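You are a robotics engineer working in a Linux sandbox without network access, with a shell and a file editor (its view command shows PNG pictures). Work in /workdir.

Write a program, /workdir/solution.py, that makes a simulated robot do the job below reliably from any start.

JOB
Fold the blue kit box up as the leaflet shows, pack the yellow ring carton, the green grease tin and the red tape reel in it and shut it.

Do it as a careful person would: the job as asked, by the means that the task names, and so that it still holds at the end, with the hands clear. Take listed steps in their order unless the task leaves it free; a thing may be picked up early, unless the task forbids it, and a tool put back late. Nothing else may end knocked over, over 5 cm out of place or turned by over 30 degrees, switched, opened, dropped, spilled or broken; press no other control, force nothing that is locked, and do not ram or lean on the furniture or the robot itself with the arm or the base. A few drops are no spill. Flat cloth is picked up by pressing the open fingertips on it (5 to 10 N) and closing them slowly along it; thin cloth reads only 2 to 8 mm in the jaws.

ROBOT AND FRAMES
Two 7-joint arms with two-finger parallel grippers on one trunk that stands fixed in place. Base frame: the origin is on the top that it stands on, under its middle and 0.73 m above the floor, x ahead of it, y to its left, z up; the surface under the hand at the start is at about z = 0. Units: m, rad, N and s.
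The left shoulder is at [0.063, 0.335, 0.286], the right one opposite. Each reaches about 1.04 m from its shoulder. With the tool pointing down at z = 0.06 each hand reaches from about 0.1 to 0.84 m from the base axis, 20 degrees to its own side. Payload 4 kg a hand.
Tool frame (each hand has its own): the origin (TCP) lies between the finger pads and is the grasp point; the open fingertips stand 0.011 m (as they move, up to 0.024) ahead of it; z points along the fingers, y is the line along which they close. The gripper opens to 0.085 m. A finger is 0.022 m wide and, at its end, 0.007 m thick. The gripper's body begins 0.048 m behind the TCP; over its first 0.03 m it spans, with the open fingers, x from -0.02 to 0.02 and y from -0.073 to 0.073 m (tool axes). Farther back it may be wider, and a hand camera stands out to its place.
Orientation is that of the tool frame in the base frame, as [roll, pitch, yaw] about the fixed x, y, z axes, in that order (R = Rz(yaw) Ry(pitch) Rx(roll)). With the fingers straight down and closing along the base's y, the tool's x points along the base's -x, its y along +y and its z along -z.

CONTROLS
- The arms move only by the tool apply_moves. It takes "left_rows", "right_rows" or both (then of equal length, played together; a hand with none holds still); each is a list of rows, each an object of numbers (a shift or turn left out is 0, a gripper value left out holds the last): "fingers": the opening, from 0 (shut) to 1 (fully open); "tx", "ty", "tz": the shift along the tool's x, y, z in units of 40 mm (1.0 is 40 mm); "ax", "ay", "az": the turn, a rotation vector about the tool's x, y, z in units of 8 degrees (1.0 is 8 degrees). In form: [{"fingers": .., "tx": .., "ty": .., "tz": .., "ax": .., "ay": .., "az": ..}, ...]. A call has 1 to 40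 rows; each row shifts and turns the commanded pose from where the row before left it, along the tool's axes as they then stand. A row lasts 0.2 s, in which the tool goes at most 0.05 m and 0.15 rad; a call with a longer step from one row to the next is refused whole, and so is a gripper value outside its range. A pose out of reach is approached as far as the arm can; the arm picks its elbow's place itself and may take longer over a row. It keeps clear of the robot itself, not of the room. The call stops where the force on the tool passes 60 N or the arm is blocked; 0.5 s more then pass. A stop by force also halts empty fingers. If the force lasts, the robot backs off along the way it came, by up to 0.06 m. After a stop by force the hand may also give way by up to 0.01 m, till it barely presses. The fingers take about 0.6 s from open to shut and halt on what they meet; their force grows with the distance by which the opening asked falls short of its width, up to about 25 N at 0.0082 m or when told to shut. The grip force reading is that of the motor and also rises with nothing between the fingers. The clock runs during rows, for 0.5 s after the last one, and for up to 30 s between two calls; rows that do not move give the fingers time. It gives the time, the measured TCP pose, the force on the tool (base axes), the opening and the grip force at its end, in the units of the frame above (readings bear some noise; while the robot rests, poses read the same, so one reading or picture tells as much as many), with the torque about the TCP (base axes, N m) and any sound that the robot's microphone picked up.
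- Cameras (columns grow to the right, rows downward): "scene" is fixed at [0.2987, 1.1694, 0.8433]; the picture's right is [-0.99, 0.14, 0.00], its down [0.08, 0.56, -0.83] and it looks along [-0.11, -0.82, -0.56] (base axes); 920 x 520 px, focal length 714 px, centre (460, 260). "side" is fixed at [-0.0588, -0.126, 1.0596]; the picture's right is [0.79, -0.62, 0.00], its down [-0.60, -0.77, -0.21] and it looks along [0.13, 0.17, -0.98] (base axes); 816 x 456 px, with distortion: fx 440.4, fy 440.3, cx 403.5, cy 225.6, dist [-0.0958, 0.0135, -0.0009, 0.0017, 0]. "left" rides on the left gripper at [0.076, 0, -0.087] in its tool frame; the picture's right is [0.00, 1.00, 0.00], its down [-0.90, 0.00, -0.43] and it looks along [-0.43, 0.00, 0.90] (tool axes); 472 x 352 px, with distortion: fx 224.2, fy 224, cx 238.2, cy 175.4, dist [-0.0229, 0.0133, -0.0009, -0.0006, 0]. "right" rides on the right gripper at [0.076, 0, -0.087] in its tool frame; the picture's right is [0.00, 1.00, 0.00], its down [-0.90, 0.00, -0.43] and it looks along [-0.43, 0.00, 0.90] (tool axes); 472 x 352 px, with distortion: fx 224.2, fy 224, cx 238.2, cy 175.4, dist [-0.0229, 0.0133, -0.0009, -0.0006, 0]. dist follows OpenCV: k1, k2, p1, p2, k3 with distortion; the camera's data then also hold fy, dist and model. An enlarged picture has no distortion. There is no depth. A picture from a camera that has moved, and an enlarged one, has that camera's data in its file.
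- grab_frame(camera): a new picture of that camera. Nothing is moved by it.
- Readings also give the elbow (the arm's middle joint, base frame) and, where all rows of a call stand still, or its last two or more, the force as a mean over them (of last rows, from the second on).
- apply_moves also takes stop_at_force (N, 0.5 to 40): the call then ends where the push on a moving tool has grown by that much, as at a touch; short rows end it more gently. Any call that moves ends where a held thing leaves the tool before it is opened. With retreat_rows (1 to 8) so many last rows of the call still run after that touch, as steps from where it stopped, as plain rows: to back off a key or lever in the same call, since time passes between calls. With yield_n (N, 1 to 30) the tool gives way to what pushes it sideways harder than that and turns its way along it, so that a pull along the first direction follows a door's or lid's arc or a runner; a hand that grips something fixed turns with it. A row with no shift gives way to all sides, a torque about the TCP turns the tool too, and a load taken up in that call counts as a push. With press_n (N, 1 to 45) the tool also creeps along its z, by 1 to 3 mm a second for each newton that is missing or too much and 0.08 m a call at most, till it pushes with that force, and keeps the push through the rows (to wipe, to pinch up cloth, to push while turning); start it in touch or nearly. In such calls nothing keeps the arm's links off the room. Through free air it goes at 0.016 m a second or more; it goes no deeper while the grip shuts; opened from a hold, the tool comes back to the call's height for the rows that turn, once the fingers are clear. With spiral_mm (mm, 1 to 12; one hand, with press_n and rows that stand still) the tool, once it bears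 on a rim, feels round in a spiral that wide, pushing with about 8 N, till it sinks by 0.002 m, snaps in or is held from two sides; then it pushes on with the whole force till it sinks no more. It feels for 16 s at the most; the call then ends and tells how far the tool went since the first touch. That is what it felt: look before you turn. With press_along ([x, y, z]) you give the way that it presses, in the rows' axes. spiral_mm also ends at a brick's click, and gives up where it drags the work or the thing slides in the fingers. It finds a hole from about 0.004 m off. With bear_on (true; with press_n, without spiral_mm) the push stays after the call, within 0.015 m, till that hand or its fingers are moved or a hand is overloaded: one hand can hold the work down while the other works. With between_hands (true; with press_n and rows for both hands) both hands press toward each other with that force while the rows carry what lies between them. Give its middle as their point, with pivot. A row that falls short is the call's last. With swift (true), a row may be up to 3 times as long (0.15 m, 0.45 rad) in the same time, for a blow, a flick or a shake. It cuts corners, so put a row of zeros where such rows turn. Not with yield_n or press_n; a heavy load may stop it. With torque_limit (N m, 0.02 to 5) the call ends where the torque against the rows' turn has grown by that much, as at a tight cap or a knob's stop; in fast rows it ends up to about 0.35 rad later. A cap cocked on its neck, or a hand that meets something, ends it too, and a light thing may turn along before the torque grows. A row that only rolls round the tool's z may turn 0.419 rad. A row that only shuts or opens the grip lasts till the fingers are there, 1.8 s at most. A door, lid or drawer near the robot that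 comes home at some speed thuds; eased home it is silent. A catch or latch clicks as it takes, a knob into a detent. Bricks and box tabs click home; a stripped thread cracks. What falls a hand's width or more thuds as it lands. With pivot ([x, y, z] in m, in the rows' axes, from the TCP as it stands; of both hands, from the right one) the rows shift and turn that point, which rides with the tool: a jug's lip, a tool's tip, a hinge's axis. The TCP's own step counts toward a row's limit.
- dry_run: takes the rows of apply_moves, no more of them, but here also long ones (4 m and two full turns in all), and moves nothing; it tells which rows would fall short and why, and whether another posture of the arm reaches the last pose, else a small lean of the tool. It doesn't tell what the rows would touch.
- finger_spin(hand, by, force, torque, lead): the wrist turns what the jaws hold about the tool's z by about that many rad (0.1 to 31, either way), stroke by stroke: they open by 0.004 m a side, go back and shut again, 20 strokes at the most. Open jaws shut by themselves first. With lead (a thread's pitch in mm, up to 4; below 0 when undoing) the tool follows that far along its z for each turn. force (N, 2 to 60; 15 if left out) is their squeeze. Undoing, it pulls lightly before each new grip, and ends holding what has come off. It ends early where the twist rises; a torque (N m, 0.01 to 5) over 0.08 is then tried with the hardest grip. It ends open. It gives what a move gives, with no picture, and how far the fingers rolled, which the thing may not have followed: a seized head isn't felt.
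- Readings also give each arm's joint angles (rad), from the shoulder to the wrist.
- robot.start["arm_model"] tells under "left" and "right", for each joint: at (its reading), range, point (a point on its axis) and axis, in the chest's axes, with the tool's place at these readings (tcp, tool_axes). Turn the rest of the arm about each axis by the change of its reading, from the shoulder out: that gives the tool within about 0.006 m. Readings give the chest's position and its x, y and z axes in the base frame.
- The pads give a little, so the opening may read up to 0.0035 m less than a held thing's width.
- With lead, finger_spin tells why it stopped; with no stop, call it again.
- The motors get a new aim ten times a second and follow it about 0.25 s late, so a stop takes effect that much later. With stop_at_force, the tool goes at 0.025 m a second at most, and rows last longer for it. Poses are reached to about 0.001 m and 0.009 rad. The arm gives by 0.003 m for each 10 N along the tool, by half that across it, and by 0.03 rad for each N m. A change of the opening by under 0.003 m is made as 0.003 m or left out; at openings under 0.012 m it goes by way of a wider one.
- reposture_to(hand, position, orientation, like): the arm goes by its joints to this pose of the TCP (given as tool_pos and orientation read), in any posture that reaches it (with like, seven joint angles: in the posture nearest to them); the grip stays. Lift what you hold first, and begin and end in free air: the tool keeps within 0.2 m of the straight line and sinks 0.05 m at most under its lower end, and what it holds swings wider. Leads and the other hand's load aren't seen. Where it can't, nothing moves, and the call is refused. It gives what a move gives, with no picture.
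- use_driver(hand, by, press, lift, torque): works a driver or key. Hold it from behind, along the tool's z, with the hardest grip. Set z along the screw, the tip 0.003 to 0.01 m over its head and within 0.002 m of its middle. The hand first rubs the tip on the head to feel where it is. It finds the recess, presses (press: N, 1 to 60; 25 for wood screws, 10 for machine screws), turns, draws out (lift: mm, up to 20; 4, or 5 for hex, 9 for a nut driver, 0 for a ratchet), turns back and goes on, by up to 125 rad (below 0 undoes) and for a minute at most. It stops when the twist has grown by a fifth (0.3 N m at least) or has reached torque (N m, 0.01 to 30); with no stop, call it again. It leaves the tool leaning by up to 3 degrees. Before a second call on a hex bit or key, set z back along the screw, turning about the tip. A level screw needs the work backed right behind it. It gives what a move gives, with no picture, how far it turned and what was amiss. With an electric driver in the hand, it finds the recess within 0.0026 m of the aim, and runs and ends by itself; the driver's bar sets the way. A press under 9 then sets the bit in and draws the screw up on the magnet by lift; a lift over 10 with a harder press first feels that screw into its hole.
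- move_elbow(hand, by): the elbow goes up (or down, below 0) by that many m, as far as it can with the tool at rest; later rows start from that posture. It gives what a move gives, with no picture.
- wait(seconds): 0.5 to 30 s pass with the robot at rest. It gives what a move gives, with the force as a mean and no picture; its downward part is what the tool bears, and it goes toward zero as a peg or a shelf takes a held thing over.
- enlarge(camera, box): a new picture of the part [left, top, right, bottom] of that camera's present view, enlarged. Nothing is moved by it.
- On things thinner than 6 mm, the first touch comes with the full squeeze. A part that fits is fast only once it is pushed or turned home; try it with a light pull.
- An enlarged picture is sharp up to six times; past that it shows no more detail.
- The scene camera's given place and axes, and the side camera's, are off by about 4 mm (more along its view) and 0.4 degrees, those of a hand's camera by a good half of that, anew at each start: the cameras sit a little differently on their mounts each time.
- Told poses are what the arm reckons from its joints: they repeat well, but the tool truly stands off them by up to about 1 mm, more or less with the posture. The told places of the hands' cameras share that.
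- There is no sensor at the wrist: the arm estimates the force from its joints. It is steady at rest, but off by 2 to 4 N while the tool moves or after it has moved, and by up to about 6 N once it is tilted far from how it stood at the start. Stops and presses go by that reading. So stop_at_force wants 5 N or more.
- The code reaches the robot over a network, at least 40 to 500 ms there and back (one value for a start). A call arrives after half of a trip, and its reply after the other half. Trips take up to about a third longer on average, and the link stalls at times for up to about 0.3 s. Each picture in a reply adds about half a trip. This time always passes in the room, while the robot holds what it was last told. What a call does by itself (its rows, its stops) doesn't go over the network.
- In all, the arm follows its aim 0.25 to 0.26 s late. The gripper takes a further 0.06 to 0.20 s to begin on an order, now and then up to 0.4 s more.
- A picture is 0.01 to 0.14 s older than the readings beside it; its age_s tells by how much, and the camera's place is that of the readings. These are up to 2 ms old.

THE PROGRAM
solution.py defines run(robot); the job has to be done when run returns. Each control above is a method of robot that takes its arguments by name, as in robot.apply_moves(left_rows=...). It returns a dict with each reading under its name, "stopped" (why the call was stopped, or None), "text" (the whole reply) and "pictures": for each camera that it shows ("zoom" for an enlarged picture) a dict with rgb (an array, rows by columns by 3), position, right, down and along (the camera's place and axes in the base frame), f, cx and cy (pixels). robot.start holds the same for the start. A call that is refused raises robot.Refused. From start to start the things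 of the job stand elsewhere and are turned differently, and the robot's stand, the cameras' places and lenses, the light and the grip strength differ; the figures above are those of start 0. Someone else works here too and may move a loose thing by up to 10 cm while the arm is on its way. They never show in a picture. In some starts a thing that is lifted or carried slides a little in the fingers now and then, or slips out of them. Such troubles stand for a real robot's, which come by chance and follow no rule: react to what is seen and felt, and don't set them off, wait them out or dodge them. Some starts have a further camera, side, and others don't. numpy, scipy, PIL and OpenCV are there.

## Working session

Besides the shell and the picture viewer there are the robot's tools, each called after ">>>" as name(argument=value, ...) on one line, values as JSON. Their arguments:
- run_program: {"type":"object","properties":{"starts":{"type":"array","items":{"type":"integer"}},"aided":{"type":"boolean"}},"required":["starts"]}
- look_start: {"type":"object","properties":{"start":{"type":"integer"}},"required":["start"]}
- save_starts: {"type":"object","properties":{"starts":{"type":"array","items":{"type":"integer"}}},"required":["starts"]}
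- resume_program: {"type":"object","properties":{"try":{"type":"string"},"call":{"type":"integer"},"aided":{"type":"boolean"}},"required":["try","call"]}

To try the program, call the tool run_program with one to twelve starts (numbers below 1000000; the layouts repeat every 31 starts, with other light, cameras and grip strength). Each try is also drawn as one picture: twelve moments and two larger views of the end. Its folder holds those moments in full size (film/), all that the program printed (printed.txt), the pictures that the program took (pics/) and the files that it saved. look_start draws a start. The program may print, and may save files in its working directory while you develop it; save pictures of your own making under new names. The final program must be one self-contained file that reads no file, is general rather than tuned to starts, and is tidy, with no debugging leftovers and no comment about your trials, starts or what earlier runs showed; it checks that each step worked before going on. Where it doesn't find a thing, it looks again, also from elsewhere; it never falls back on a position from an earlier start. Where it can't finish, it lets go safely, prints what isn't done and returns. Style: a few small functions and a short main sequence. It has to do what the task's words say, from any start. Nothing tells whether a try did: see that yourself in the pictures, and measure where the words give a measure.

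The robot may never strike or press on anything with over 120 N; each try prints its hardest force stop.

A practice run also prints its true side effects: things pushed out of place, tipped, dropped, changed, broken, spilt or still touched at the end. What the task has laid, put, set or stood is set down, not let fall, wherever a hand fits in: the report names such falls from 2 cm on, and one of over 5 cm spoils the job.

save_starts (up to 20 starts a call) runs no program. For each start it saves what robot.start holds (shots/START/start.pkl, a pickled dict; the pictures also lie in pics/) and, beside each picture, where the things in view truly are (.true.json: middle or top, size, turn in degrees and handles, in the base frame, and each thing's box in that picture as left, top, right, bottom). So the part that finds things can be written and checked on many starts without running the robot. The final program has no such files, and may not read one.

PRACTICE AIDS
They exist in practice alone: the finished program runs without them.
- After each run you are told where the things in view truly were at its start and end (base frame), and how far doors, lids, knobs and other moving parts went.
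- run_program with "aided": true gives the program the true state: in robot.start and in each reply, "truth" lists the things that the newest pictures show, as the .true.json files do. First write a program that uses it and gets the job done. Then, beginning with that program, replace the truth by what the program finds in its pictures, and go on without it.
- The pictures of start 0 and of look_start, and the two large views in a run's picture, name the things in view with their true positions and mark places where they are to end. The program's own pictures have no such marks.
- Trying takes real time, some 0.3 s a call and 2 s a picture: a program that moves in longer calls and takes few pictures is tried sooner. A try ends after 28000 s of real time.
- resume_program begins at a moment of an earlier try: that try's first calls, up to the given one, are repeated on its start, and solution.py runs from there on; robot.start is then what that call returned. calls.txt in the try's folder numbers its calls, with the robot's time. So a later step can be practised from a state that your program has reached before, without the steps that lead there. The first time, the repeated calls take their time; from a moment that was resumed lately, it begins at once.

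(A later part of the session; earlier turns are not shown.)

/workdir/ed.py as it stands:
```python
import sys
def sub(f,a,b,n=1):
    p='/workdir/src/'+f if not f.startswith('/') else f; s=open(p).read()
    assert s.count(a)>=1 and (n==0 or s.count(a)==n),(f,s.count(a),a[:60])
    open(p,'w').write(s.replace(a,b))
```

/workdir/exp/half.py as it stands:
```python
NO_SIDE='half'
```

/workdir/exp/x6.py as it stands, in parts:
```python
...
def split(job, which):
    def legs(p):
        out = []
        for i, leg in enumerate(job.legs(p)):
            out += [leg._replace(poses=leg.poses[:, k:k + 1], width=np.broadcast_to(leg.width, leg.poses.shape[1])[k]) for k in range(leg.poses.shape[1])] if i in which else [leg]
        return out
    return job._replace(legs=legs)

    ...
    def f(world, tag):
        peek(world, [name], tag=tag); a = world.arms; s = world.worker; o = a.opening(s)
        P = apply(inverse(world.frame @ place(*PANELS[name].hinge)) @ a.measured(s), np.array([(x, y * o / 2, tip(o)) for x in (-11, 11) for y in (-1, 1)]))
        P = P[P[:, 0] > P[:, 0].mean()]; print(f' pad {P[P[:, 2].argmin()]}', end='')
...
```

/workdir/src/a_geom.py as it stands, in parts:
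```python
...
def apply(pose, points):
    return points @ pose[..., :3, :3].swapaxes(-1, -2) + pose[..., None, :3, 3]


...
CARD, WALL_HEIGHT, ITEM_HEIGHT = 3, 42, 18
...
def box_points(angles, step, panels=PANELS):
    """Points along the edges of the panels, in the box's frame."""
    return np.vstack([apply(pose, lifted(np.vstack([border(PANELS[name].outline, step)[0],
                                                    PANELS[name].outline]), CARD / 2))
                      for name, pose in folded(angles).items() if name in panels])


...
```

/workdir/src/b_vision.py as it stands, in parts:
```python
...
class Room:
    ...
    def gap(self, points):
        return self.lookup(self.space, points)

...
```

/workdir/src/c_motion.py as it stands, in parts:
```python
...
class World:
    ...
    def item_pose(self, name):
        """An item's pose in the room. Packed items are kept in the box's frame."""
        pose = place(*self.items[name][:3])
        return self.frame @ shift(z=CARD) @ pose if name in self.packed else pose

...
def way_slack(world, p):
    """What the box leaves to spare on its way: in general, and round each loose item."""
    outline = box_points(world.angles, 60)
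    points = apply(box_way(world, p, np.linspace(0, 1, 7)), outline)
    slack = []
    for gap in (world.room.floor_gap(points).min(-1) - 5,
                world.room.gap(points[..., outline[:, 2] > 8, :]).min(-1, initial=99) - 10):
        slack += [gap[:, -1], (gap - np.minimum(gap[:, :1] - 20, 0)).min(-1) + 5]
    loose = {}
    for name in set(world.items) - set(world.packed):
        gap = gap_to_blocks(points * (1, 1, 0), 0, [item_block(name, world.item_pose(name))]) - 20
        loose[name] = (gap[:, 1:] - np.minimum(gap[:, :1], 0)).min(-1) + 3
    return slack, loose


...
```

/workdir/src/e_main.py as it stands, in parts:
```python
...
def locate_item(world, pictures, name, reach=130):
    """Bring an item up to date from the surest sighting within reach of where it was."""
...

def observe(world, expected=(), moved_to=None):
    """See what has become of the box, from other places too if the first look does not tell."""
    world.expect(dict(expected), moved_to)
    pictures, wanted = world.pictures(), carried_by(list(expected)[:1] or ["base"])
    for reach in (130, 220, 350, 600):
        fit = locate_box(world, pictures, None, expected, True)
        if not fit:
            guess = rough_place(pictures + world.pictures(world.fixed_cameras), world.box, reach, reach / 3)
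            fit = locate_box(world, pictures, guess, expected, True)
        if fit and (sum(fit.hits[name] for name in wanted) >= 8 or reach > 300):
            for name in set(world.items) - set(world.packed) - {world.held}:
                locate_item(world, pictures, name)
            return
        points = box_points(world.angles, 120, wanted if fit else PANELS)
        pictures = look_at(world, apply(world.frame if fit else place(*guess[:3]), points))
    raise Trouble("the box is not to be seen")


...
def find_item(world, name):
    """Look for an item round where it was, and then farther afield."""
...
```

>>> resume_program(try="110_start118", call=162, aided=true)

```text
start 118: the program ran to its end; ended at 389 s after 21 calls; force stops 0; side effects: kit box lid is still touched; kit box left dust is still touched; picture: runs/116_start118/film.png
truly, at the start (base frame, m): blue kit box middle [0.206, 0.097, 0.002], turned -176.0 degrees; yellow ring carton middle [0.313, 0.296, 0.009], turned 131.0 degrees; blue kit box inside top [0.206, 0.095, 0.003], turned -176.0 degrees; green grease tin middle [0.039, -0.106, 0.009], turned 51.0 degrees; red tape reel middle [0.37, -0.202, 0.009], turned -33.0 degrees; leaflet middle [0.528, 0.028, 0.133], turned -90.0 degrees; blue kit box left lid wing middle [0.309, -0.097, 0.002], turned to 0.0 degrees (shut 90.0, open 0.0); blue kit box left back ear middle [0.312, 0.003, 0.002], turned to 0.0 degrees (shut 90.0, open 0.0); blue kit box lid middle [0.218, -0.1, 0.002], turned to 0.0 degrees (shut 90.0, open 0.0); blue kit box left front ear middle [0.3, 0.205, 0.002], turned to 0.0 degrees (shut 90.0, open 0.0); blue kit box back wall middle [0.212, -0.004, 0.002], turned to -0.0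 degrees (shut 90.0, open 0.0); blue kit box lid flap middle [0.223, -0.191, 0.002], turned to 0.0 degrees (shut 90.0, open 0.0); blue kit box left side middle [0.307, 0.103, 0.002], turned to 0.0 degrees (shut 90.0, open 0.0); blue kit box right lid wing middle [0.126, -0.108, 0.002], turned to 0.0 degrees (shut 90.0, open 0.0); blue kit box right back ear middle [0.111, -0.009, 0.002], turned to 0.0 degrees (shut 90.0, open 0.0); blue kit box inner wall middle [0.197, 0.243, 0.002], turned to 0.0 degrees (shut 90.0, open 0.0)
truly, at the end (base frame, m): blue kit box middle [0.298, -0.195, 0.002], turned -159.0 degrees; yellow ring carton middle [0.313, 0.296, 0.009], turned 131.0 degrees; blue kit box inside top [0.299, -0.197, 0.003], turned -159.0 degrees; green grease tin middle [0.039, -0.106, 0.009], turned 51.0 degrees; red tape reel middle [0.493, -0.302, 0.009], turned 29.0 degrees; blue kit box left lid wing middle [0.455, -0.349, 0.001], turned to -0.1 degrees (shut 90.0, open 0.0); blue kit box lid middle [0.369, -0.379, 0.001], turned to 0.1 degrees (shut 90.0, open 0.0); blue kit box right lid wing middle [0.284, -0.414, 0.002], turned to 0.3 degrees (shut 90.0, open 0.0); blue kit box back wall middle [0.334, -0.29, 0.002], turned to -0.1 degrees (shut 90.0, open 0.0); blue kit box right back ear middle [0.271, -0.289, 0.021], turned to 91.1 degrees (shut 90.0, open 0.0); blue kit box left back ear middle [0.382, -0.247, 0.021], turned to 88.4 degrees (shut 90.0, open 0.0); blue kit box lid flap middle [0.401, -0.465, 0.001], turned to 0.1 degrees (shut 90.0, open 0.0); blue kit box right side middle [0.222, -0.224, 0.021], turned to 90.2 degrees (shut 90.0, open 0.0); blue kit box left side middle [0.374, -0.166, 0.021], turned to 90.0 degrees (shut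 90.0, open 0.0); blue kit box inner wall middle [0.272, -0.125, 0.021], turned to 85.2 degrees (shut 90.0, open 0.0); blue kit box right front ear middle [0.217, -0.142, 0.021], turned to 89.5 degrees (shut 90.0, open 0.0)
truly, parts that move: blue kit box left lid wing turns from 90 (shut) to 0 (open) degrees: 0 at the start, -0.1 to 0 on the way, -0.1 at the end; blue kit box left back ear turns from 90 (shut) to 0 (open) degrees: 0 at the start, -41.6 to 88.6 on the way, 88.4 at the end; blue kit box lid turns from 90 (shut) to 0 (open) degrees: 0 at the start, -0.4 to 0.1 on the way, 0.1 at the end; blue kit box left front ear turns from 90 (shut) to 0 (open) degrees: 0 at the start, -41.6 to 91.1 on the way, 89.5 at the end; blue kit box back wall turns from 90 (shut) to 0 (open) degrees: -0 at the start, -0.1 to 0.9 on the way, -0.1 at the end; blue kit box lid flap turns from 90 (shut) to 0 (open) degrees: 0 at the start, 0 to 0.1 on the way, 0.1 at the end; blue kit box left side turns from 90 (shut) to 0 (open) degrees: 0 at the start, 0 to 150.6 on the way, 90 at the end; blue kit box right lid wing turns from 90 (shut) to 0 (open) degrees: 0 at the start, 0 to 0.3 on the way, 0.3 at the end
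[162] llw R0/0
  3  F[-1 -1 -1]e[0 0 0]o45el6 F[1 2 1]e[0 0 0]o0el24
  push -1 F[ 0 -2  6]e[0.2 1.3 4.7] F[ 0 -4 13]e[ 0.2  1.6 10.5] F[-1 -7 18]e[ 0.2  2.1 16.3] F[ -1 -10  24]e[ 0.2  3.5 22.3]
  5  F[-2 -2 10]e[-4  1  6]o47el8 F[ 0 -8 26]e[ 0  3 22]o0el25
  push 1 F[ 2  2 -2]e[-1.9  2.2  3.5] F[ 2  3 -1]e[-0.8  1.6  2.7] F[-1  1  0]e[-3.1  1.6  3.7] F[-4 -1 -2]e[-3.8  1.2  5.2] F[-4 -1  3]e[-5.2  0.6  6.7] F[-5 -1  5]e[-5.8  0.2  8.1] 
 the card gives no resistance

  end  F[-7 -3 14]e[-6  0  8]o46el11 F[ 0 -7 25]e[ 1  4 22]o0el25end 388s cpu 2
```

```bash
cd /workdir; python - <<'E'
import pickle, numpy as np
np.set_printoptions(precision=0,suppress=True,linewidth=200)
L=pickle.load(open('runs/110_start118/log.pkl','rb'))
for l in L['looks']:
    t=L['pics'][l['pics'][0]]['time']
    if l['kind']=='item' and l['name']=='tape reel': print(round(t),'reel',l['prior'][:2,3],l['fit'][:2,3],l['ok'],l['true'] and np.array(l['true']['centre'][:2])*1000,'box',l['box'][:3])
for c in L['choices']: print(c[0],round(c[1]),c[2],end='; ')
E
grep -i -n "someone\|moved" runs/110_start118/*.txt | head
```

```text
92 reel [ 370. -202.] [ 370. -202.] False [ 370. -202.] box [ 203.   97. -177.]
126 reel [ 370. -202.] [ 370. -202.] False [ 370. -202.] box [ 208.   98. -176.]
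155 reel [ 370. -202.] [ 370. -202.] False [ 370. -202.] box [ 208.   98. -177.]
192 reel [ 370. -202.] [ 370. -202.] False [ 370. -202.] box [ 209.   97. -176.]
225 reel [ 370. -202.] [ 370. -202.] False [ 395. -203.] box [ 210.   77. -161.]
254 reel [ 370. -202.] [ 370. -202.] False [ 395. -203.] box [ 210.   76. -161.]
280 reel [ 370. -202.] [ 370. -202.] False [ 395. -203.] box [ 211.   75. -161.]
303 reel [ 370. -202.] [ 370. -202.] False [ 486. -304.] box [ 297. -190. -160.]
364 reel [ 370. -202.] [ 370. -202.] False [ 486. -304.] box [ 298. -192. -159.]
404 reel [ 370. -202.] [ 370. -202.] False [ 486. -299.] box [ 299. -193. -159.]
445 reel [ 370. -202.] [ 370. -202.] False [ 484. -302.] box [ 297. -196. -159.]
488 reel [ 370. -202.] [ 370. -202.] False [ 484. -307.] box [ 297. -198. -159.]
527 reel [ 370. -202.] [ 370. -202.] False [ 485. -312.] box [ 298. -201. -159.]
22 45 fold the left side; 42 92 fold the right side; 60 126 fold the left front ear; 72 155 fold the left back ear; 91 192 fold the right front ear; 106 225 fold the right front ear; 118 254 fold the right back ear; 130 280 move the box; 138 303 fold the front wall; 162 364 fold the left lid wing; 189 404 fold the left lid wing; 217 445 fold the left lid wing; 245 488 fold the left lid wing; 
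```

View /workdir/runs/110_start118/film.png

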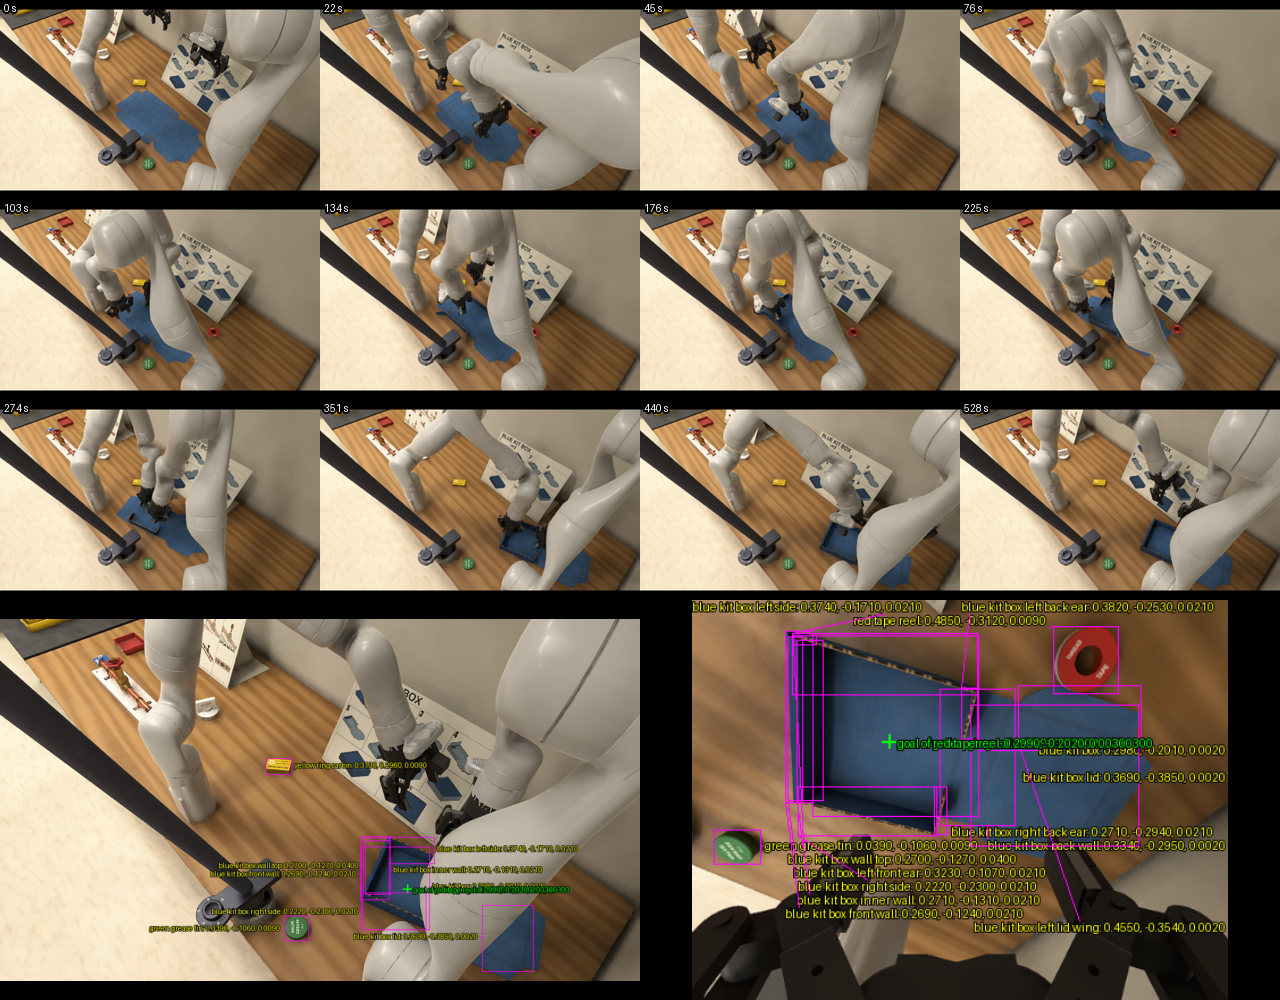

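```bash
cd /workdir; python - <<'E'
import sys; sys.path.insert(0,'/workdir')
from ed import sub
sub('c_motion.py','loose[name] = (gap[:, 1:] - np.minimum(gap[:, :1], 0)).min(-1) + 3','loose[name] = (gap[:, 1:] - np.clip(gap[:, :1], -20, 0)).min(-1) + 3')
sub('e_main.py','''            for name in set(world.items) - set(world.packed) - {world.held}:
                locate_item(world, pictures, name)
            return
''','''            for name in set(world.items) - set(world.packed) - {world.held}:
                if not locate_item(world, pictures, name) and run_over(world, name):
                    find_item(world, name)
            return
''')
sub('e_main.py','''def observe(world, expected=(), moved_to=None):''','''def run_over(world, name):
    """Whether the box now lies where an item was last seen, and so must have pushed it."""
    points = apply(world.frame, box_points(world.angles, 120))
    footprint = cv2.convexHull(np.float32(points[points[:, Z] < ITEM_HEIGHT, :2]))
    return cv2.pointPolygonTest(footprint, tuple(world.item_pose(name)[:2, 3]), True) > -10


def observe(world, expected=(), moved_to=None):''')
E
./mk2 exp/r1.py exp/half.py; python -c "import solution"; cp -r src src_bak7; python - <<'E'
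used=list(range(31))+[33,35,37,39,42,45,63,64,69,72,74,76,82,88,96,98,102,106,108,109,110,111,112,114,115,116,117,118,120,121,122,123,124,128,130,132,135,147]
import glob,collections
c=collections.Counter(int(f.split('start')[1])%31 for f in glob.glob('runs/1[01][03]_*'))
print(sorted(c.items())); print([l for l in range(31) if l not in c])
E
```

```text
[(0, 1), (1, 1), (2, 1), (3, 1), (4, 1), (5, 1), (6, 1), (7, 1), (8, 1), (9, 1), (10, 1), (11, 1), (12, 1), (13, 1), (14, 1), (15, 1), (16, 1), (17, 1), (18, 1), (19, 1), (20, 1), (21, 1), (22, 1), (23, 2), (24, 2), (25, 1), (26, 1), (27, 1), (28, 1), (29, 1), (30, 1)]
[]
```

>>> run_program(starts=[155,156,157,158,159,160,161,162,163,164,165,166], aided=true)

```text
start 155: the program ran to its end; ended at 978 s after 435 calls; force stops 0; side effects: none; picture: runs/117_start155/film.png
truly, at the start (base frame, m): blue kit box middle [0.215, 0.14, 0.002], turned -178.0 degrees; yellow ring carton middle [0.239, 0.406, 0.009], turned 128.0 degrees; blue kit box inside top [0.215, 0.138, 0.003], turned -178.0 degrees; green grease tin middle [0.045, -0.195, 0.009], turned 107.0 degrees; red tape reel middle [0.17, -0.266, 0.009], turned 55.0 degrees; leaflet middle [0.489, 0.033, 0.133], turned -87.0 degrees; blue kit box left lid wing middle [0.313, -0.057, 0.002], turned to 0.0 degrees (shut 90.0, open 0.0); blue kit box left back ear middle [0.319, 0.042, 0.002], turned to 0.0 degrees (shut 90.0, open 0.0); blue kit box left front ear middle [0.313, 0.245, 0.002], turned to 0.0 degrees (shut 90.0, open 0.0); blue kit box lid middle [0.221, -0.057, 0.002], turned to 0.0 degrees (shut 90.0, open 0.0); blue kit box back wall middle [0.218, 0.039, 0.002], turned to -0.0 degrees (shut 90.0, open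 0.0); blue kit box lid flap middle [0.224, -0.149, 0.002], turned to 0.0 degrees (shut 90.0, open 0.0); blue kit box left side middle [0.316, 0.143, 0.002], turned to 0.0 degrees (shut 90.0, open 0.0); blue kit box inner wall middle [0.211, 0.287, 0.002], turned to 0.0 degrees (shut 90.0, open 0.0); blue kit box wall top middle [0.212, 0.264, 0.002], turned to 0.0 degrees (shut 90.0, open 0.0); blue kit box right lid wing middle [0.13, -0.063, 0.002], turned to 0.0 degrees (shut 90.0, open 0.0)
truly, at the end (base frame, m): blue kit box middle [0.318, 0.339, 0.002], turned -32.0 degrees; yellow ring carton middle [0.338, 0.376, 0.012], turned -33.0 degrees; blue kit box inside top [0.319, 0.341, 0.003], turned -32.0 degrees; green grease tin middle [0.289, 0.328, 0.012], turned -171.0 degrees; red tape reel middle [0.343, 0.308, 0.012], turned -21.0 degrees; blue kit box lid middle [0.322, 0.345, 0.04], turned to 93.4 degrees (shut 90.0, open 0.0); blue kit box wall top middle [0.276, 0.273, 0.04], turned to 94.6 degrees (shut 90.0, open 0.0); blue kit box left lid wing middle [0.257, 0.384, 0.026], turned to 96.1 degrees (shut 90.0, open 0.0); blue kit box right lid wing middle [0.384, 0.303, 0.026], turned to 96.6 degrees (shut 90.0, open 0.0); blue kit box back wall middle [0.362, 0.409, 0.021], turned to 86.8 degrees (shut 90.0, open 0.0); blue kit box lid flap middle [0.28, 0.28, 0.025], turned to 85.8 degrees (shut 90.0, open 0.0); blue kit box left side middle [0.25, 0.383, 0.021], turned to 91.6 degrees (shut 90.0, open 0.0); blue kit box left back ear middle [0.311, 0.437, 0.02], turned to 89.4 degrees (shut 90.0, open 0.0); blue kit box right side middle [0.387, 0.296, 0.021], turned to 90.2 degrees (shut 90.0, open 0.0); blue kit box right back ear middle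 [0.41, 0.374, 0.021], turned to 89.3 degrees (shut 90.0, open 0.0); blue kit box inner wall middle [0.278, 0.276, 0.021], turned to 84.3 degrees (shut 90.0, open 0.0)
truly, parts that move: blue kit box left lid wing turns from 90 (shut) to 0 (open) degrees: 0 at the start, 0 to 164.6 on the way, 96.1 at the end; blue kit box left back ear turns from 90 (shut) to 0 (open) degrees: 0 at the start, -39.7 to 92 on the way, 89.4 at the end; blue kit box left front ear turns from 90 (shut) to 0 (open) degrees: 0 at the start, -39.7 to 90.6 on the way, 89.5 at the end; blue kit box lid turns from 90 (shut) to 0 (open) degrees: 0 at the start, -1.5 to 93.4 on the way, 93.4 at the end; blue kit box back wall turns from 90 (shut) to 0 (open) degrees: -0 at the start, -0.2 to 90.7 on the way, 86.8 at the end; blue kit box lid flap turns from 90 (shut) to 0 (open) degrees: 0 at the start, 0 to 96.3 on the way, 85.8 at the end; blue kit box left side turns from 90 (shut) to 0 (open) degrees: 0 at the start, 0 to 144.1 on the way, 91.6 at the end; blue kit box inner wall turns from 90 (shut) to 0 (open) degrees: 0 at the start, 0 to 103.7 on the way, 84.3 at the end
[24] rs R6/10>90   [42] move R0/25 [49] ls L6/10 ! x 222/219;>89   [69] lbe L2/13>92,89   [82] lfe R10/2>89,89   [97] rfe R16/2>94,81 mv6  [111] move L2/15 [120] rbe R6/6>90,90   [132] set carton L7/16 [145] move R13/2 [155] fw L6/9 ! y 384/388,fw 82/89;>89,95,84 mv22 clicks2 [184] fw L3/16>89,95,84  clicks2 [205] rlw R9/6 (drift 143 short 1 @207)>97   [223] move L2/15 [231] llw L7/3 Trouble: the edge has slipped off the pad
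[258] llw L7/5 ! x 166/162; ! x 165/161;>96   [281] lf R5/14>54   [302] move L2/14 [310] raise L6/15>21,3   [325] pack carton L3/17 [341] pack tin L8/15 Trouble: the grease tin is not in the fingers
 !LOST ;[371] pack tin L9/9 [388] pack reel R9/2 [402] move L2/15 [409] shut R6/14 ! lf 70/86; The box is folded, packed and shut.
end 978s cpu 87

start 156: the program ran to its end; ended at 904 s after 415 calls; force stops 0; side effects: none; picture: runs/117_start156/film.png
truly, at the start (base frame, m): blue kit box middle [0.257, -0.273, 0.002], turned -128.0 degrees; yellow ring carton middle [0.01, -0.135, 0.009], turned 41.0 degrees; blue kit box inside top [0.258, -0.274, 0.003], turned -128.0 degrees; green grease tin middle [0.52, -0.548, 0.009], turned 113.0 degrees; red tape reel middle [0.379, -0.621, 0.009], turned 129.0 degrees; leaflet middle [0.423, -0.084, 0.133], turned -49.0 degrees; blue kit box left side middle [0.319, -0.193, 0.002], turned to 0.0 degrees (shut 90.0, open 0.0); blue kit box left front ear middle [0.238, -0.13, 0.002], turned to 0.0 degrees (shut 90.0, open 0.0); blue kit box right lid wing middle [0.358, -0.468, 0.002], turned to 0.0 degrees (shut 90.0, open 0.0); blue kit box left back ear middle [0.398, -0.255, 0.002], turned to 0.0 degrees (shut 90.0, open 0.0); blue kit box lid flap middle [0.484, -0.45, 0.002], turned to 0.0 degrees (shut 90.0, open 0.0); blue kit box lid middle [0.412, -0.394, 0.002], turned to 0.0 degrees (shut 90.0, open 0.0); blue kit box right back ear middle [0.274, -0.414, 0.002], turned to 0.0 degrees (shut 90.0, open 0.0); blue kit box front wall middle [0.177, -0.211, 0.002], turned to -0.0 degrees (shut 90.0, open 0.0); blue kit box wall top middle [0.159, -0.197, 0.002], turned to 0.0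 degrees (shut 90.0, open 0.0); blue kit box inner wall middle [0.141, -0.183, 0.002], turned to 0.0 degrees (shut 90.0, open 0.0)
truly, at the end (base frame, m): blue kit box middle [0.277, -0.234, 0.002], turned -143.0 degrees; yellow ring carton middle [0.302, -0.265, 0.012], turned 37.0 degrees; blue kit box inside top [0.278, -0.236, 0.003], turned -143.0 degrees; green grease tin middle [0.281, -0.204, 0.012], turned 32.0 degrees; red tape reel middle [0.232, -0.244, 0.012], turned -178.0 degrees; blue kit box back wall middle [0.327, -0.3, 0.021], turned to 86.7 degrees (shut 90.0, open 0.0); blue kit box right back ear middle [0.278, -0.332, 0.02], turned to 89.4 degrees (shut 90.0, open 0.0); blue kit box lid middle [0.282, -0.24, 0.04], turned to 93.3 degrees (shut 90.0, open 0.0); blue kit box left back ear middle [0.372, -0.261, 0.021], turned to 89.2 degrees (shut 90.0, open 0.0); blue kit box right lid wing middle [0.22, -0.284, 0.026], turned to 93.8 degrees (shut 90.0, open 0.0); blue kit box right side middle [0.213, -0.283, 0.021], turned to 91.6 degrees (shut 90.0, open 0.0); blue kit box left lid wing middle [0.341, -0.192, 0.026], turned to 92.8 degrees (shut 90.0, open 0.0); blue kit box left side middle [0.342, -0.185, 0.021], turned to 89.8 degrees (shut 90.0, open 0.0); blue kit box wall top middle [0.23, -0.172, 0.04], turned to 93.5 degrees (shut 90.0, open 0.0); leaflet middle [0.429, -0.079, 0.133], turned -50.0 degrees; blue kit box lid flap middle [0.235, -0.178, 0.025], turned to 85.8 degrees (shut 90.0, open 0.0)
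truly, parts that move: blue kit box left side turns from 90 (shut) to 0 (open) degrees: 0 at the start, 0 to 146.4 on the way, 89.8 at the end; blue kit box left front ear turns from 90 (shut) to 0 (open) degrees: 0 at the start, -41.5 to 93 on the way, 89.5 at the end; blue kit box right lid wing turns from 90 (shut) to 0 (open) degrees: 0 at the start, 0 to 166.9 on the way, 93.8 at the end; blue kit box left back ear turns from 90 (shut) to 0 (open) degrees: 0 at the start, -41.5 to 92.3 on the way, 89.2 at the end; blue kit box lid flap turns from 90 (shut) to 0 (open) degrees: 0 at the start, 0 to 102.6 on the way, 85.8 at the end; blue kit box lid turns from 90 (shut) to 0 (open) degrees: 0 at the start, -0.5 to 93.3 on the way, 93.3 at the end; blue kit box right back ear turns from 90 (shut) to 0 (open) degrees: 0 at the start, -70.2 to 90.1 on the way, 89.4 at the end; blue kit box front wall turns from 90 (shut) to 0 (open) degrees: -0 at the start, -0 to 90.8 on the way, 89.2 at the end
NOSIDE [22] ls L14/2>90   [38] set tin R3/25 [51] move L1/15 [58] rs R7/10>92   [75] lfe L1/16>91,90  >91,90   [93] rbe R4/13>88,92  >88,92   [113] lbe R7/10>92,89   [130] move R2/15 [137] rfe L6/14>86,92   [150] move L12/0 ! rs 83/92; [160] fw L7/6 (drift 45 short 60 @161) !LOST x 270/287,y -245/-205,yaw -140/-144,rfe 88/56; Trouble: the box is not as it was
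 !LOST x 270/287,y -245/-205,yaw -140/-144,rfe 88/56;[182] rfe L6/7>89,92   *leaflet moved 8* [195] move L2/16 [205] fw L5/6>89,94,85  clicks2 [230] rlw R13/2>94 mv5  [250] llw R16/2>93   [273] lf R7/13>58   [292] raise R3/15>23,5   [308] pack carton L6/3 [326] pack tin R4/9 [342] pack reel R4/15 Trouble: the tape reel is not in the fingers
[371] pack reel R4/16 [387] shut L13/0  (drift 122 short 2 @413)The box is folded, packed and shut.
end 904s cpu 67

start 157: the program ran to its end; ended at 1040 s after 402 calls; force stops 0; side effects: none; picture: runs/117_start157/film.png
truly, at the start (base frame, m): blue kit box middle [0.107, -0.17, 0.002], turned 164.0 degrees; yellow ring carton middle [0.179, 0.061, 0.009], turned -179.0 degrees; blue kit box inside top [0.107, -0.171, 0.003], turned 164.0 degrees; green grease tin middle [0.151, -0.65, 0.009], turned 105.0 degrees; red tape reel middle [0.276, -0.555, 0.009], turned -164.0 degrees; leaflet middle [0.437, -0.208, 0.133], turned -87.0 degrees; blue kit box left front ear middle [0.232, -0.098, 0.002], turned to 0.0 degrees (shut 90.0, open 0.0); blue kit box left side middle [0.205, -0.197, 0.002], turned to 0.0 degrees (shut 90.0, open 0.0)
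truly, at the end (base frame, m): blue kit box middle [0.228, -0.198, 0.002], turned 179.0 degrees; yellow ring carton middle [0.227, -0.239, 0.012], turned 178.0 degrees; blue kit box inside top [0.228, -0.2, 0.003], turned 179.0 degrees; green grease tin middle [0.247, -0.176, 0.012], turned -154.0 degrees; red tape reel middle [0.184, -0.177, 0.012], turned -180.0 degrees; white wheel adapter middle [0.245, 0.35, 0.03], turned -20.0 degrees; leaflet middle [0.464, 0.63, 0.133], turned -90.0 degrees
truly, parts that move: blue kit box left front ear turns from 90 (shut) to 0 (open) degrees: 0 at the start, -39.4 to 91.1 on the way, 89.5 at the end; blue kit box left side turns from 90 (shut) to 0 (open) degrees: 0 at the start, 0 to 144.9 on the way, 89.5 at the end; blue kit box lid flap turns from 90 (shut) to 0 (open) degrees: 0 at the start, 0 to 102.3 on the way, 85.9 at the end; blue kit box lid turns from 90 (shut) to 0 (open) degrees: 0 at the start, -0.4 to 93.3 on the way, 93.3 at the end; blue kit box left lid wing turns from 90 (shut) to 0 (open) degrees: 0 at the start, 0 to 166.6 on the way, 97 at the end; blue kit box right lid wing turns from 90 (shut) to 0 (open) degrees: 0 at the start, 0 to 166.6 on the way, 97.1 at the end; blue kit box back wall turns from 90 (shut) to 0 (open) degrees: -0 at the start, -0.3 to 90.6 on the way, 86.8 at the end; blue kit box left back ear turns from 90 (shut) to 0 (open) degrees: 0 at the start, -39.4 to 90.1 on the way, 89.2 at the end
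NOSIDE [26] ls L18/1 ! rfe 53/0;>89   [49] move L5/10 [59] move L2/11 [67] rs L8/1>50   [86] rs L2/15>93   [98] rfe L4/13>90,92   [111] lfe L12/2>89,90   [126] move L2/22 ! bw 59/-0; [134] lbe L10/11 ! bw 59/-0;>86,90   [147] set carton L8/17 [161] move L2/12 [169] rbe L7/7>88,92   [180] fw L4/9>89,94,85  clicks2 [203] set carton L4/15 [217] move L12/2 [226] rlw L7/2>97   [243] llw L10/5>98   [264] move R5/3 [272] lf L10/2>52   [291] raise R15/0>25,0   [306] pack carton R1/18 [322] pack tin R5/12 (drift 144 short 1 @326) *leaflet moved 838* [342] pack reel R10/13 *leaflet moved 838* [360] move R9/13 [367] move L19/2 (drift 122 short 1 @369) [376] shut L12/12 The box is folded, packed and shut.
end 1040s cpu 121

start 158: the program ran to its end; ended at 599 s after 320 calls; force stops 0; side effects: none; picture: runs/117_start158/film.png
truly, at the start (base frame, m): blue kit box middle [0.362, -0.31, 0.002], turned -130.0 degrees; yellow ring carton middle [-0.007, -0.235, 0.009], turned 156.0 degrees; blue kit box inside top [0.363, -0.311, 0.003], turned -130.0 degrees; green grease tin middle [0.347, -0.587, 0.009], turned -23.0 degrees; red tape reel middle [0.452, -0.605, 0.009], turned -134.0 degrees; leaflet middle [0.46, -0.005, 0.133], turned -42.0 degrees; blue kit box left front ear middle [0.348, -0.167, 0.002], turned to 0.0 degrees (shut 90.0, open 0.0); blue kit box left side middle [0.426, -0.232, 0.002], turned to 0.0 degrees (shut 90.0, open 0.0); blue kit box right lid wing middle [0.457, -0.508, 0.002], turned to 0.0 degrees (shut 90.0, open 0.0); blue kit box inner wall middle [0.249, -0.216, 0.002], turned to 0.0 degrees (shut 90.0, open 0.0); blue kit box wall top middle [0.266, -0.23, 0.002], turned to 0.0 degrees (shut 90.0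, open 0.0); blue kit box front wall middle [0.284, -0.245, 0.002], turned to -0.0 degrees (shut 90.0, open 0.0); blue kit box right back ear middle [0.374, -0.451, 0.002], turned to 0.0 degrees (shut 90.0, open 0.0); blue kit box lid middle [0.513, -0.436, 0.002], turned to 0.0 degrees (shut 90.0, open 0.0); blue kit box lid flap middle [0.584, -0.495, 0.002], turned to 0.0 degrees (shut 90.0, open 0.0); blue kit box back wall middle [0.44, -0.374, 0.002], turned to -0.0 degrees (shut 90.0, open 0.0)
truly, at the end (base frame, m): blue kit box middle [0.374, -0.323, 0.002], turned -132.0 degrees; yellow ring carton middle [0.395, -0.354, 0.012], turned 48.0 degrees; blue kit box inside top [0.375, -0.324, 0.003], turned -132.0 degrees; green grease tin middle [0.378, -0.286, 0.012], turned -73.0 degrees; red tape reel middle [0.33, -0.327, 0.012], turned 39.0 degrees; white wheel adapter middle [-0.074, 0.209, 0.03], turned 25.0 degrees; blue kit box right lid wing middle [0.327, -0.381, 0.026], turned to 96.2 degrees (shut 90.0, open 0.0); blue kit box right side middle [0.319, -0.383, 0.021], turned to 91.3 degrees (shut 90.0, open 0.0)
truly, parts that move: blue kit box left front ear turns from 90 (shut) to 0 (open) degrees: 0 at the start, -40.7 to 91.2 on the way, 89.5 at the end; blue kit box left side turns from 90 (shut) to 0 (open) degrees: 0 at the start, 0 to 145.2 on the way, 89.8 at the end; blue kit box right lid wing turns from 90 (shut) to 0 (open) degrees: 0 at the start, 0 to 165.2 on the way, 96.2 at the end; blue kit box inner wall turns from 90 (shut) to 0 (open) degrees: 0 at the start, 0 to 110.8 on the way, 85.5 at the end; blue kit box wall top turns from 90 (shut) to 0 (open) degrees: 0 at the start, 0 to 93.6 on the way, 93.4 at the end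; blue kit box front wall turns from 90 (shut) to 0 (open) degrees: -0 at the start, -0.1 to 90.9 on the way, 89.2 at the end; blue kit box right back ear turns from 90 (shut) to 0 (open) degrees: 0 at the start, -66.3 to 90.2 on the way, 89.3 at the end; blue kit box lid turns from 90 (shut) to 0 (open) degrees: 0 at the start, -0.4 to 93.3 on the way, 93.3 at the end
[27] ls L6/6>89   [45] rs R15/-1>91   [63] lfe L1/15>89,89  >89,89  >89,89   [88] lbe R3/15>91,90   [102] rbe R4/9>90,91   [117] rfe L11/6>89,92   [129] fw L5/14>89,94,85  clicks2 [156] rlw R13/15>97   [178] llw R21/13>91   [202] lf R13/13>57   [221] raise R1/16>24,2   [235] pack carton R17/6 (drift 138 short 11 @247) (drift 97 short 10 @251) [260] pack tin R2/13 [275] pack reel R3/11 [292] shut L5/14 ! lf 70/86;  (drift 157 short 1 @319)The box is folded, packed and shut.
end 599s cpu 45

start 159: the program ran to its end; ended at 660 s after 318 calls; force stops 0; side effects: none; picture: runs/117_start159/film.png
truly, at the start (base frame, m): blue kit box middle [0.208, 0.163, 0.002], turned 149.0 degrees; yellow ring carton middle [0.288, 0.408, 0.009], turned -109.0 degrees; blue kit box inside top [0.207, 0.162, 0.003], turned 149.0 degrees; green grease tin middle [0.261, -0.333, 0.009], turned 90.0 degrees; red tape reel middle [0.042, -0.203, 0.009], turned -18.0 degrees; leaflet middle [0.502, 0.205, 0.133], turned -86.0 degrees; blue kit box left front ear middle [0.347, 0.199, 0.002], turned to 0.0 degrees (shut 90.0, open 0.0); blue kit box inner wall middle [0.283, 0.289, 0.002], turned to 0.0 degrees (shut 90.0, open 0.0); blue kit box wall top middle [0.271, 0.27, 0.002], turned to 0.0 degrees (shut 90.0, open 0.0); blue kit box left back ear middle [0.242, 0.025, 0.002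], turned to 0.0 degrees (shut 90.0, open 0.0); blue kit box front wall middle [0.26, 0.25, 0.002], turned to -0.0 degrees (shut 90.0, open 0.0); blue kit box left lid wing middle [0.183, -0.055, 0.002], turned to 0.0 degrees (shut 90.0, open 0.0); blue kit box left side middle [0.294, 0.111, 0.002], turned to 0.0 degrees (shut 90.0, open 0.0); blue kit box right front ear middle [0.174, 0.303, 0.002], turned to 0.0 degrees (shut 90.0, open 0.0); blue kit box back wall middle [0.155, 0.076, 0.002], turned to -0.0 degrees (shut 90.0, open 0.0); blue kit box lid middle [0.106, -0.006, 0.002], turned to 0.0 degrees (shut 90.0, open 0.0)
truly, at the end (base frame, m): blue kit box middle [0.315, -0.114, 0.002], turned -131.0 degrees; yellow ring carton middle [0.346, -0.14, 0.012], turned 49.0 degrees; blue kit box inside top [0.317, -0.115, 0.003], turned -131.0 degrees; green grease tin middle [0.316, -0.084, 0.012], turned 74.0 degrees; red tape reel middle [0.27, -0.124, 0.012], turned -55.0 degrees; leaflet middle [0.502, 0.205, 0.133], turned -86.0 degrees; blue kit box right back ear middle [0.335, -0.21, 0.021], turned to 89.3 degrees (shut 90.0, open 0.0); blue kit box back wall middle [0.377, -0.169, 0.021], turned to 86.7 degrees (shut 90.0, open 0.0); blue kit box left back ear middle [0.413, -0.121, 0.021], turned to 89.3 degrees (shut 90.0, open 0.0); blue kit box lid middle [0.321, -0.119, 0.041], turned to 93.0 degrees (shut 90.0, open 0.0); blue kit box right lid wing middle [0.268, -0.174, 0.026], turned to 93.5 degrees (shut 90.0, open 0.0); blue kit box right side middle [0.262, -0.175, 0.021], turned to 90.3 degrees (shut 90.0, open 0.0)
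truly, parts that move: blue kit box left front ear turns from 90 (shut) to 0 (open) degrees: 0 at the start, -35.4 to 91.1 on the way, 89.5 at the end; blue kit box inner wall turns from 90 (shut) to 0 (open) degrees: 0 at the start, 0 to 100.9 on the way, 85.7 at the end; blue kit box wall top turns from 90 (shut) to 0 (open) degrees: 0 at the start, 0 to 93.5 on the way, 93.3 at the end; blue kit box left back ear turns from 90 (shut) to 0 (open) degrees: 0 at the start, -35.4 to 90 on the way, 89.3 at the end; blue kit box front wall turns from 90 (shut) to 0 (open) degrees: -0 at the start, -0 to 90.8 on the way, 89.2 at the end; blue kit box left lid wing turns from 90 (shut) to 0 (open) degrees: 0 at the start, 0 to 162.4 on the way, 96 at the end; blue kit box left side turns from 90 (shut) to 0 (open) degrees: 0 at the start, 0 to 143.7 on the way, 89.9 at the end; blue kit box right front ear turns from 90 (shut) to 0 (open) degrees: 0 at the start, -41.6 to 91.1 on the way, 89.5 at the end
[29] ls L5/8>87   [47] move L0/16 [55] rs R5/10>90   [74] lfe L3/15>86,88   [86] lbe R4/14>87,88   [98] rfe R5/8>88,89   [112] rbe R7/1>90,91  >90,91   [129] move L1/22 [138] fw L5/5>89,94,86  clicks2 [161] rlw R4/12>94 mv8  [182] llw L4/5>97   [199] lf R6/9>58   [219] raise R3/16>23,6   [235] pack carton L3/15 [255] pack tin L3/10 [274] pack reel L5/12 [292] shut L16/9 The box is folded, packed and shut.
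end 660s cpu 57

start 160: the program ran to its end; ended at 667 s after 336 calls; force stops 0; side effects: none; picture: runs/117_start160/film.png
truly, at the start (base frame, m): blue kit box middle [0.327, -0.334, 0.002], turned -166.0 degrees; yellow ring carton middle [0.131, -0.06, 0.009], turned 167.0 degrees; blue kit box inside top [0.328, -0.336, 0.003], turned -166.0 degrees; green grease tin middle [0.609, -0.382, 0.009], turned -56.0 degrees; red tape reel middle [0.568, -0.586, 0.009], turned -146.0 degrees; leaflet middle [0.443, -0.052, 0.133], turned -57.0 degrees; blue kit box left lid wing middle [0.464, -0.507, 0.002], turned to 0.0 degrees (shut 90.0, open 0.0); blue kit box lid middle [0.375, -0.526, 0.002], turned to 0.0 degrees (shut 90.0, open 0.0); blue kit box left back ear middle [0.449, -0.408, 0.002], turned to 0.0 degrees (shut 90.0, open 0.0); blue kit box back wall middle [0.352, -0.433, 0.002], turned to -0.0 degrees (shut 90.0, open 0.0); blue kit box lid flap middle [0.397, -0.615, 0.002], turned to 0.0 degrees (shut 90.0, open 0.0); blue kit box right lid wing middle [0.286, -0.55, 0.002], turned to 0.0 degrees (shut 90.0, open 0.0); blue kit box left side middle [0.426, -0.31, 0.002], turned to 0.0 degrees (shut 90.0, open 0.0); blue kit box right back ear middle [0.254, -0.456, 0.002], turned to 0.0 degrees (shut 90.0, open 0.0); blue kit box left front ear middle [0.401, -0.211, 0.002], turned to 0.0 degrees (shut 90.0, open 0.0); blue kit box right side middle [0.229, -0.359, 0.002], turned to 0.0 degrees (shut 90.0, open 0.0)
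truly, at the end (base frame, m): blue kit box middle [0.289, -0.307, 0.002], turned -137.0 degrees; yellow ring carton middle [0.315, -0.337, 0.012], turned -137.0 degrees; blue kit box inside top [0.29, -0.309, 0.003], turned -137.0 degrees; green grease tin middle [0.285, -0.274, 0.012], turned -68.0 degrees
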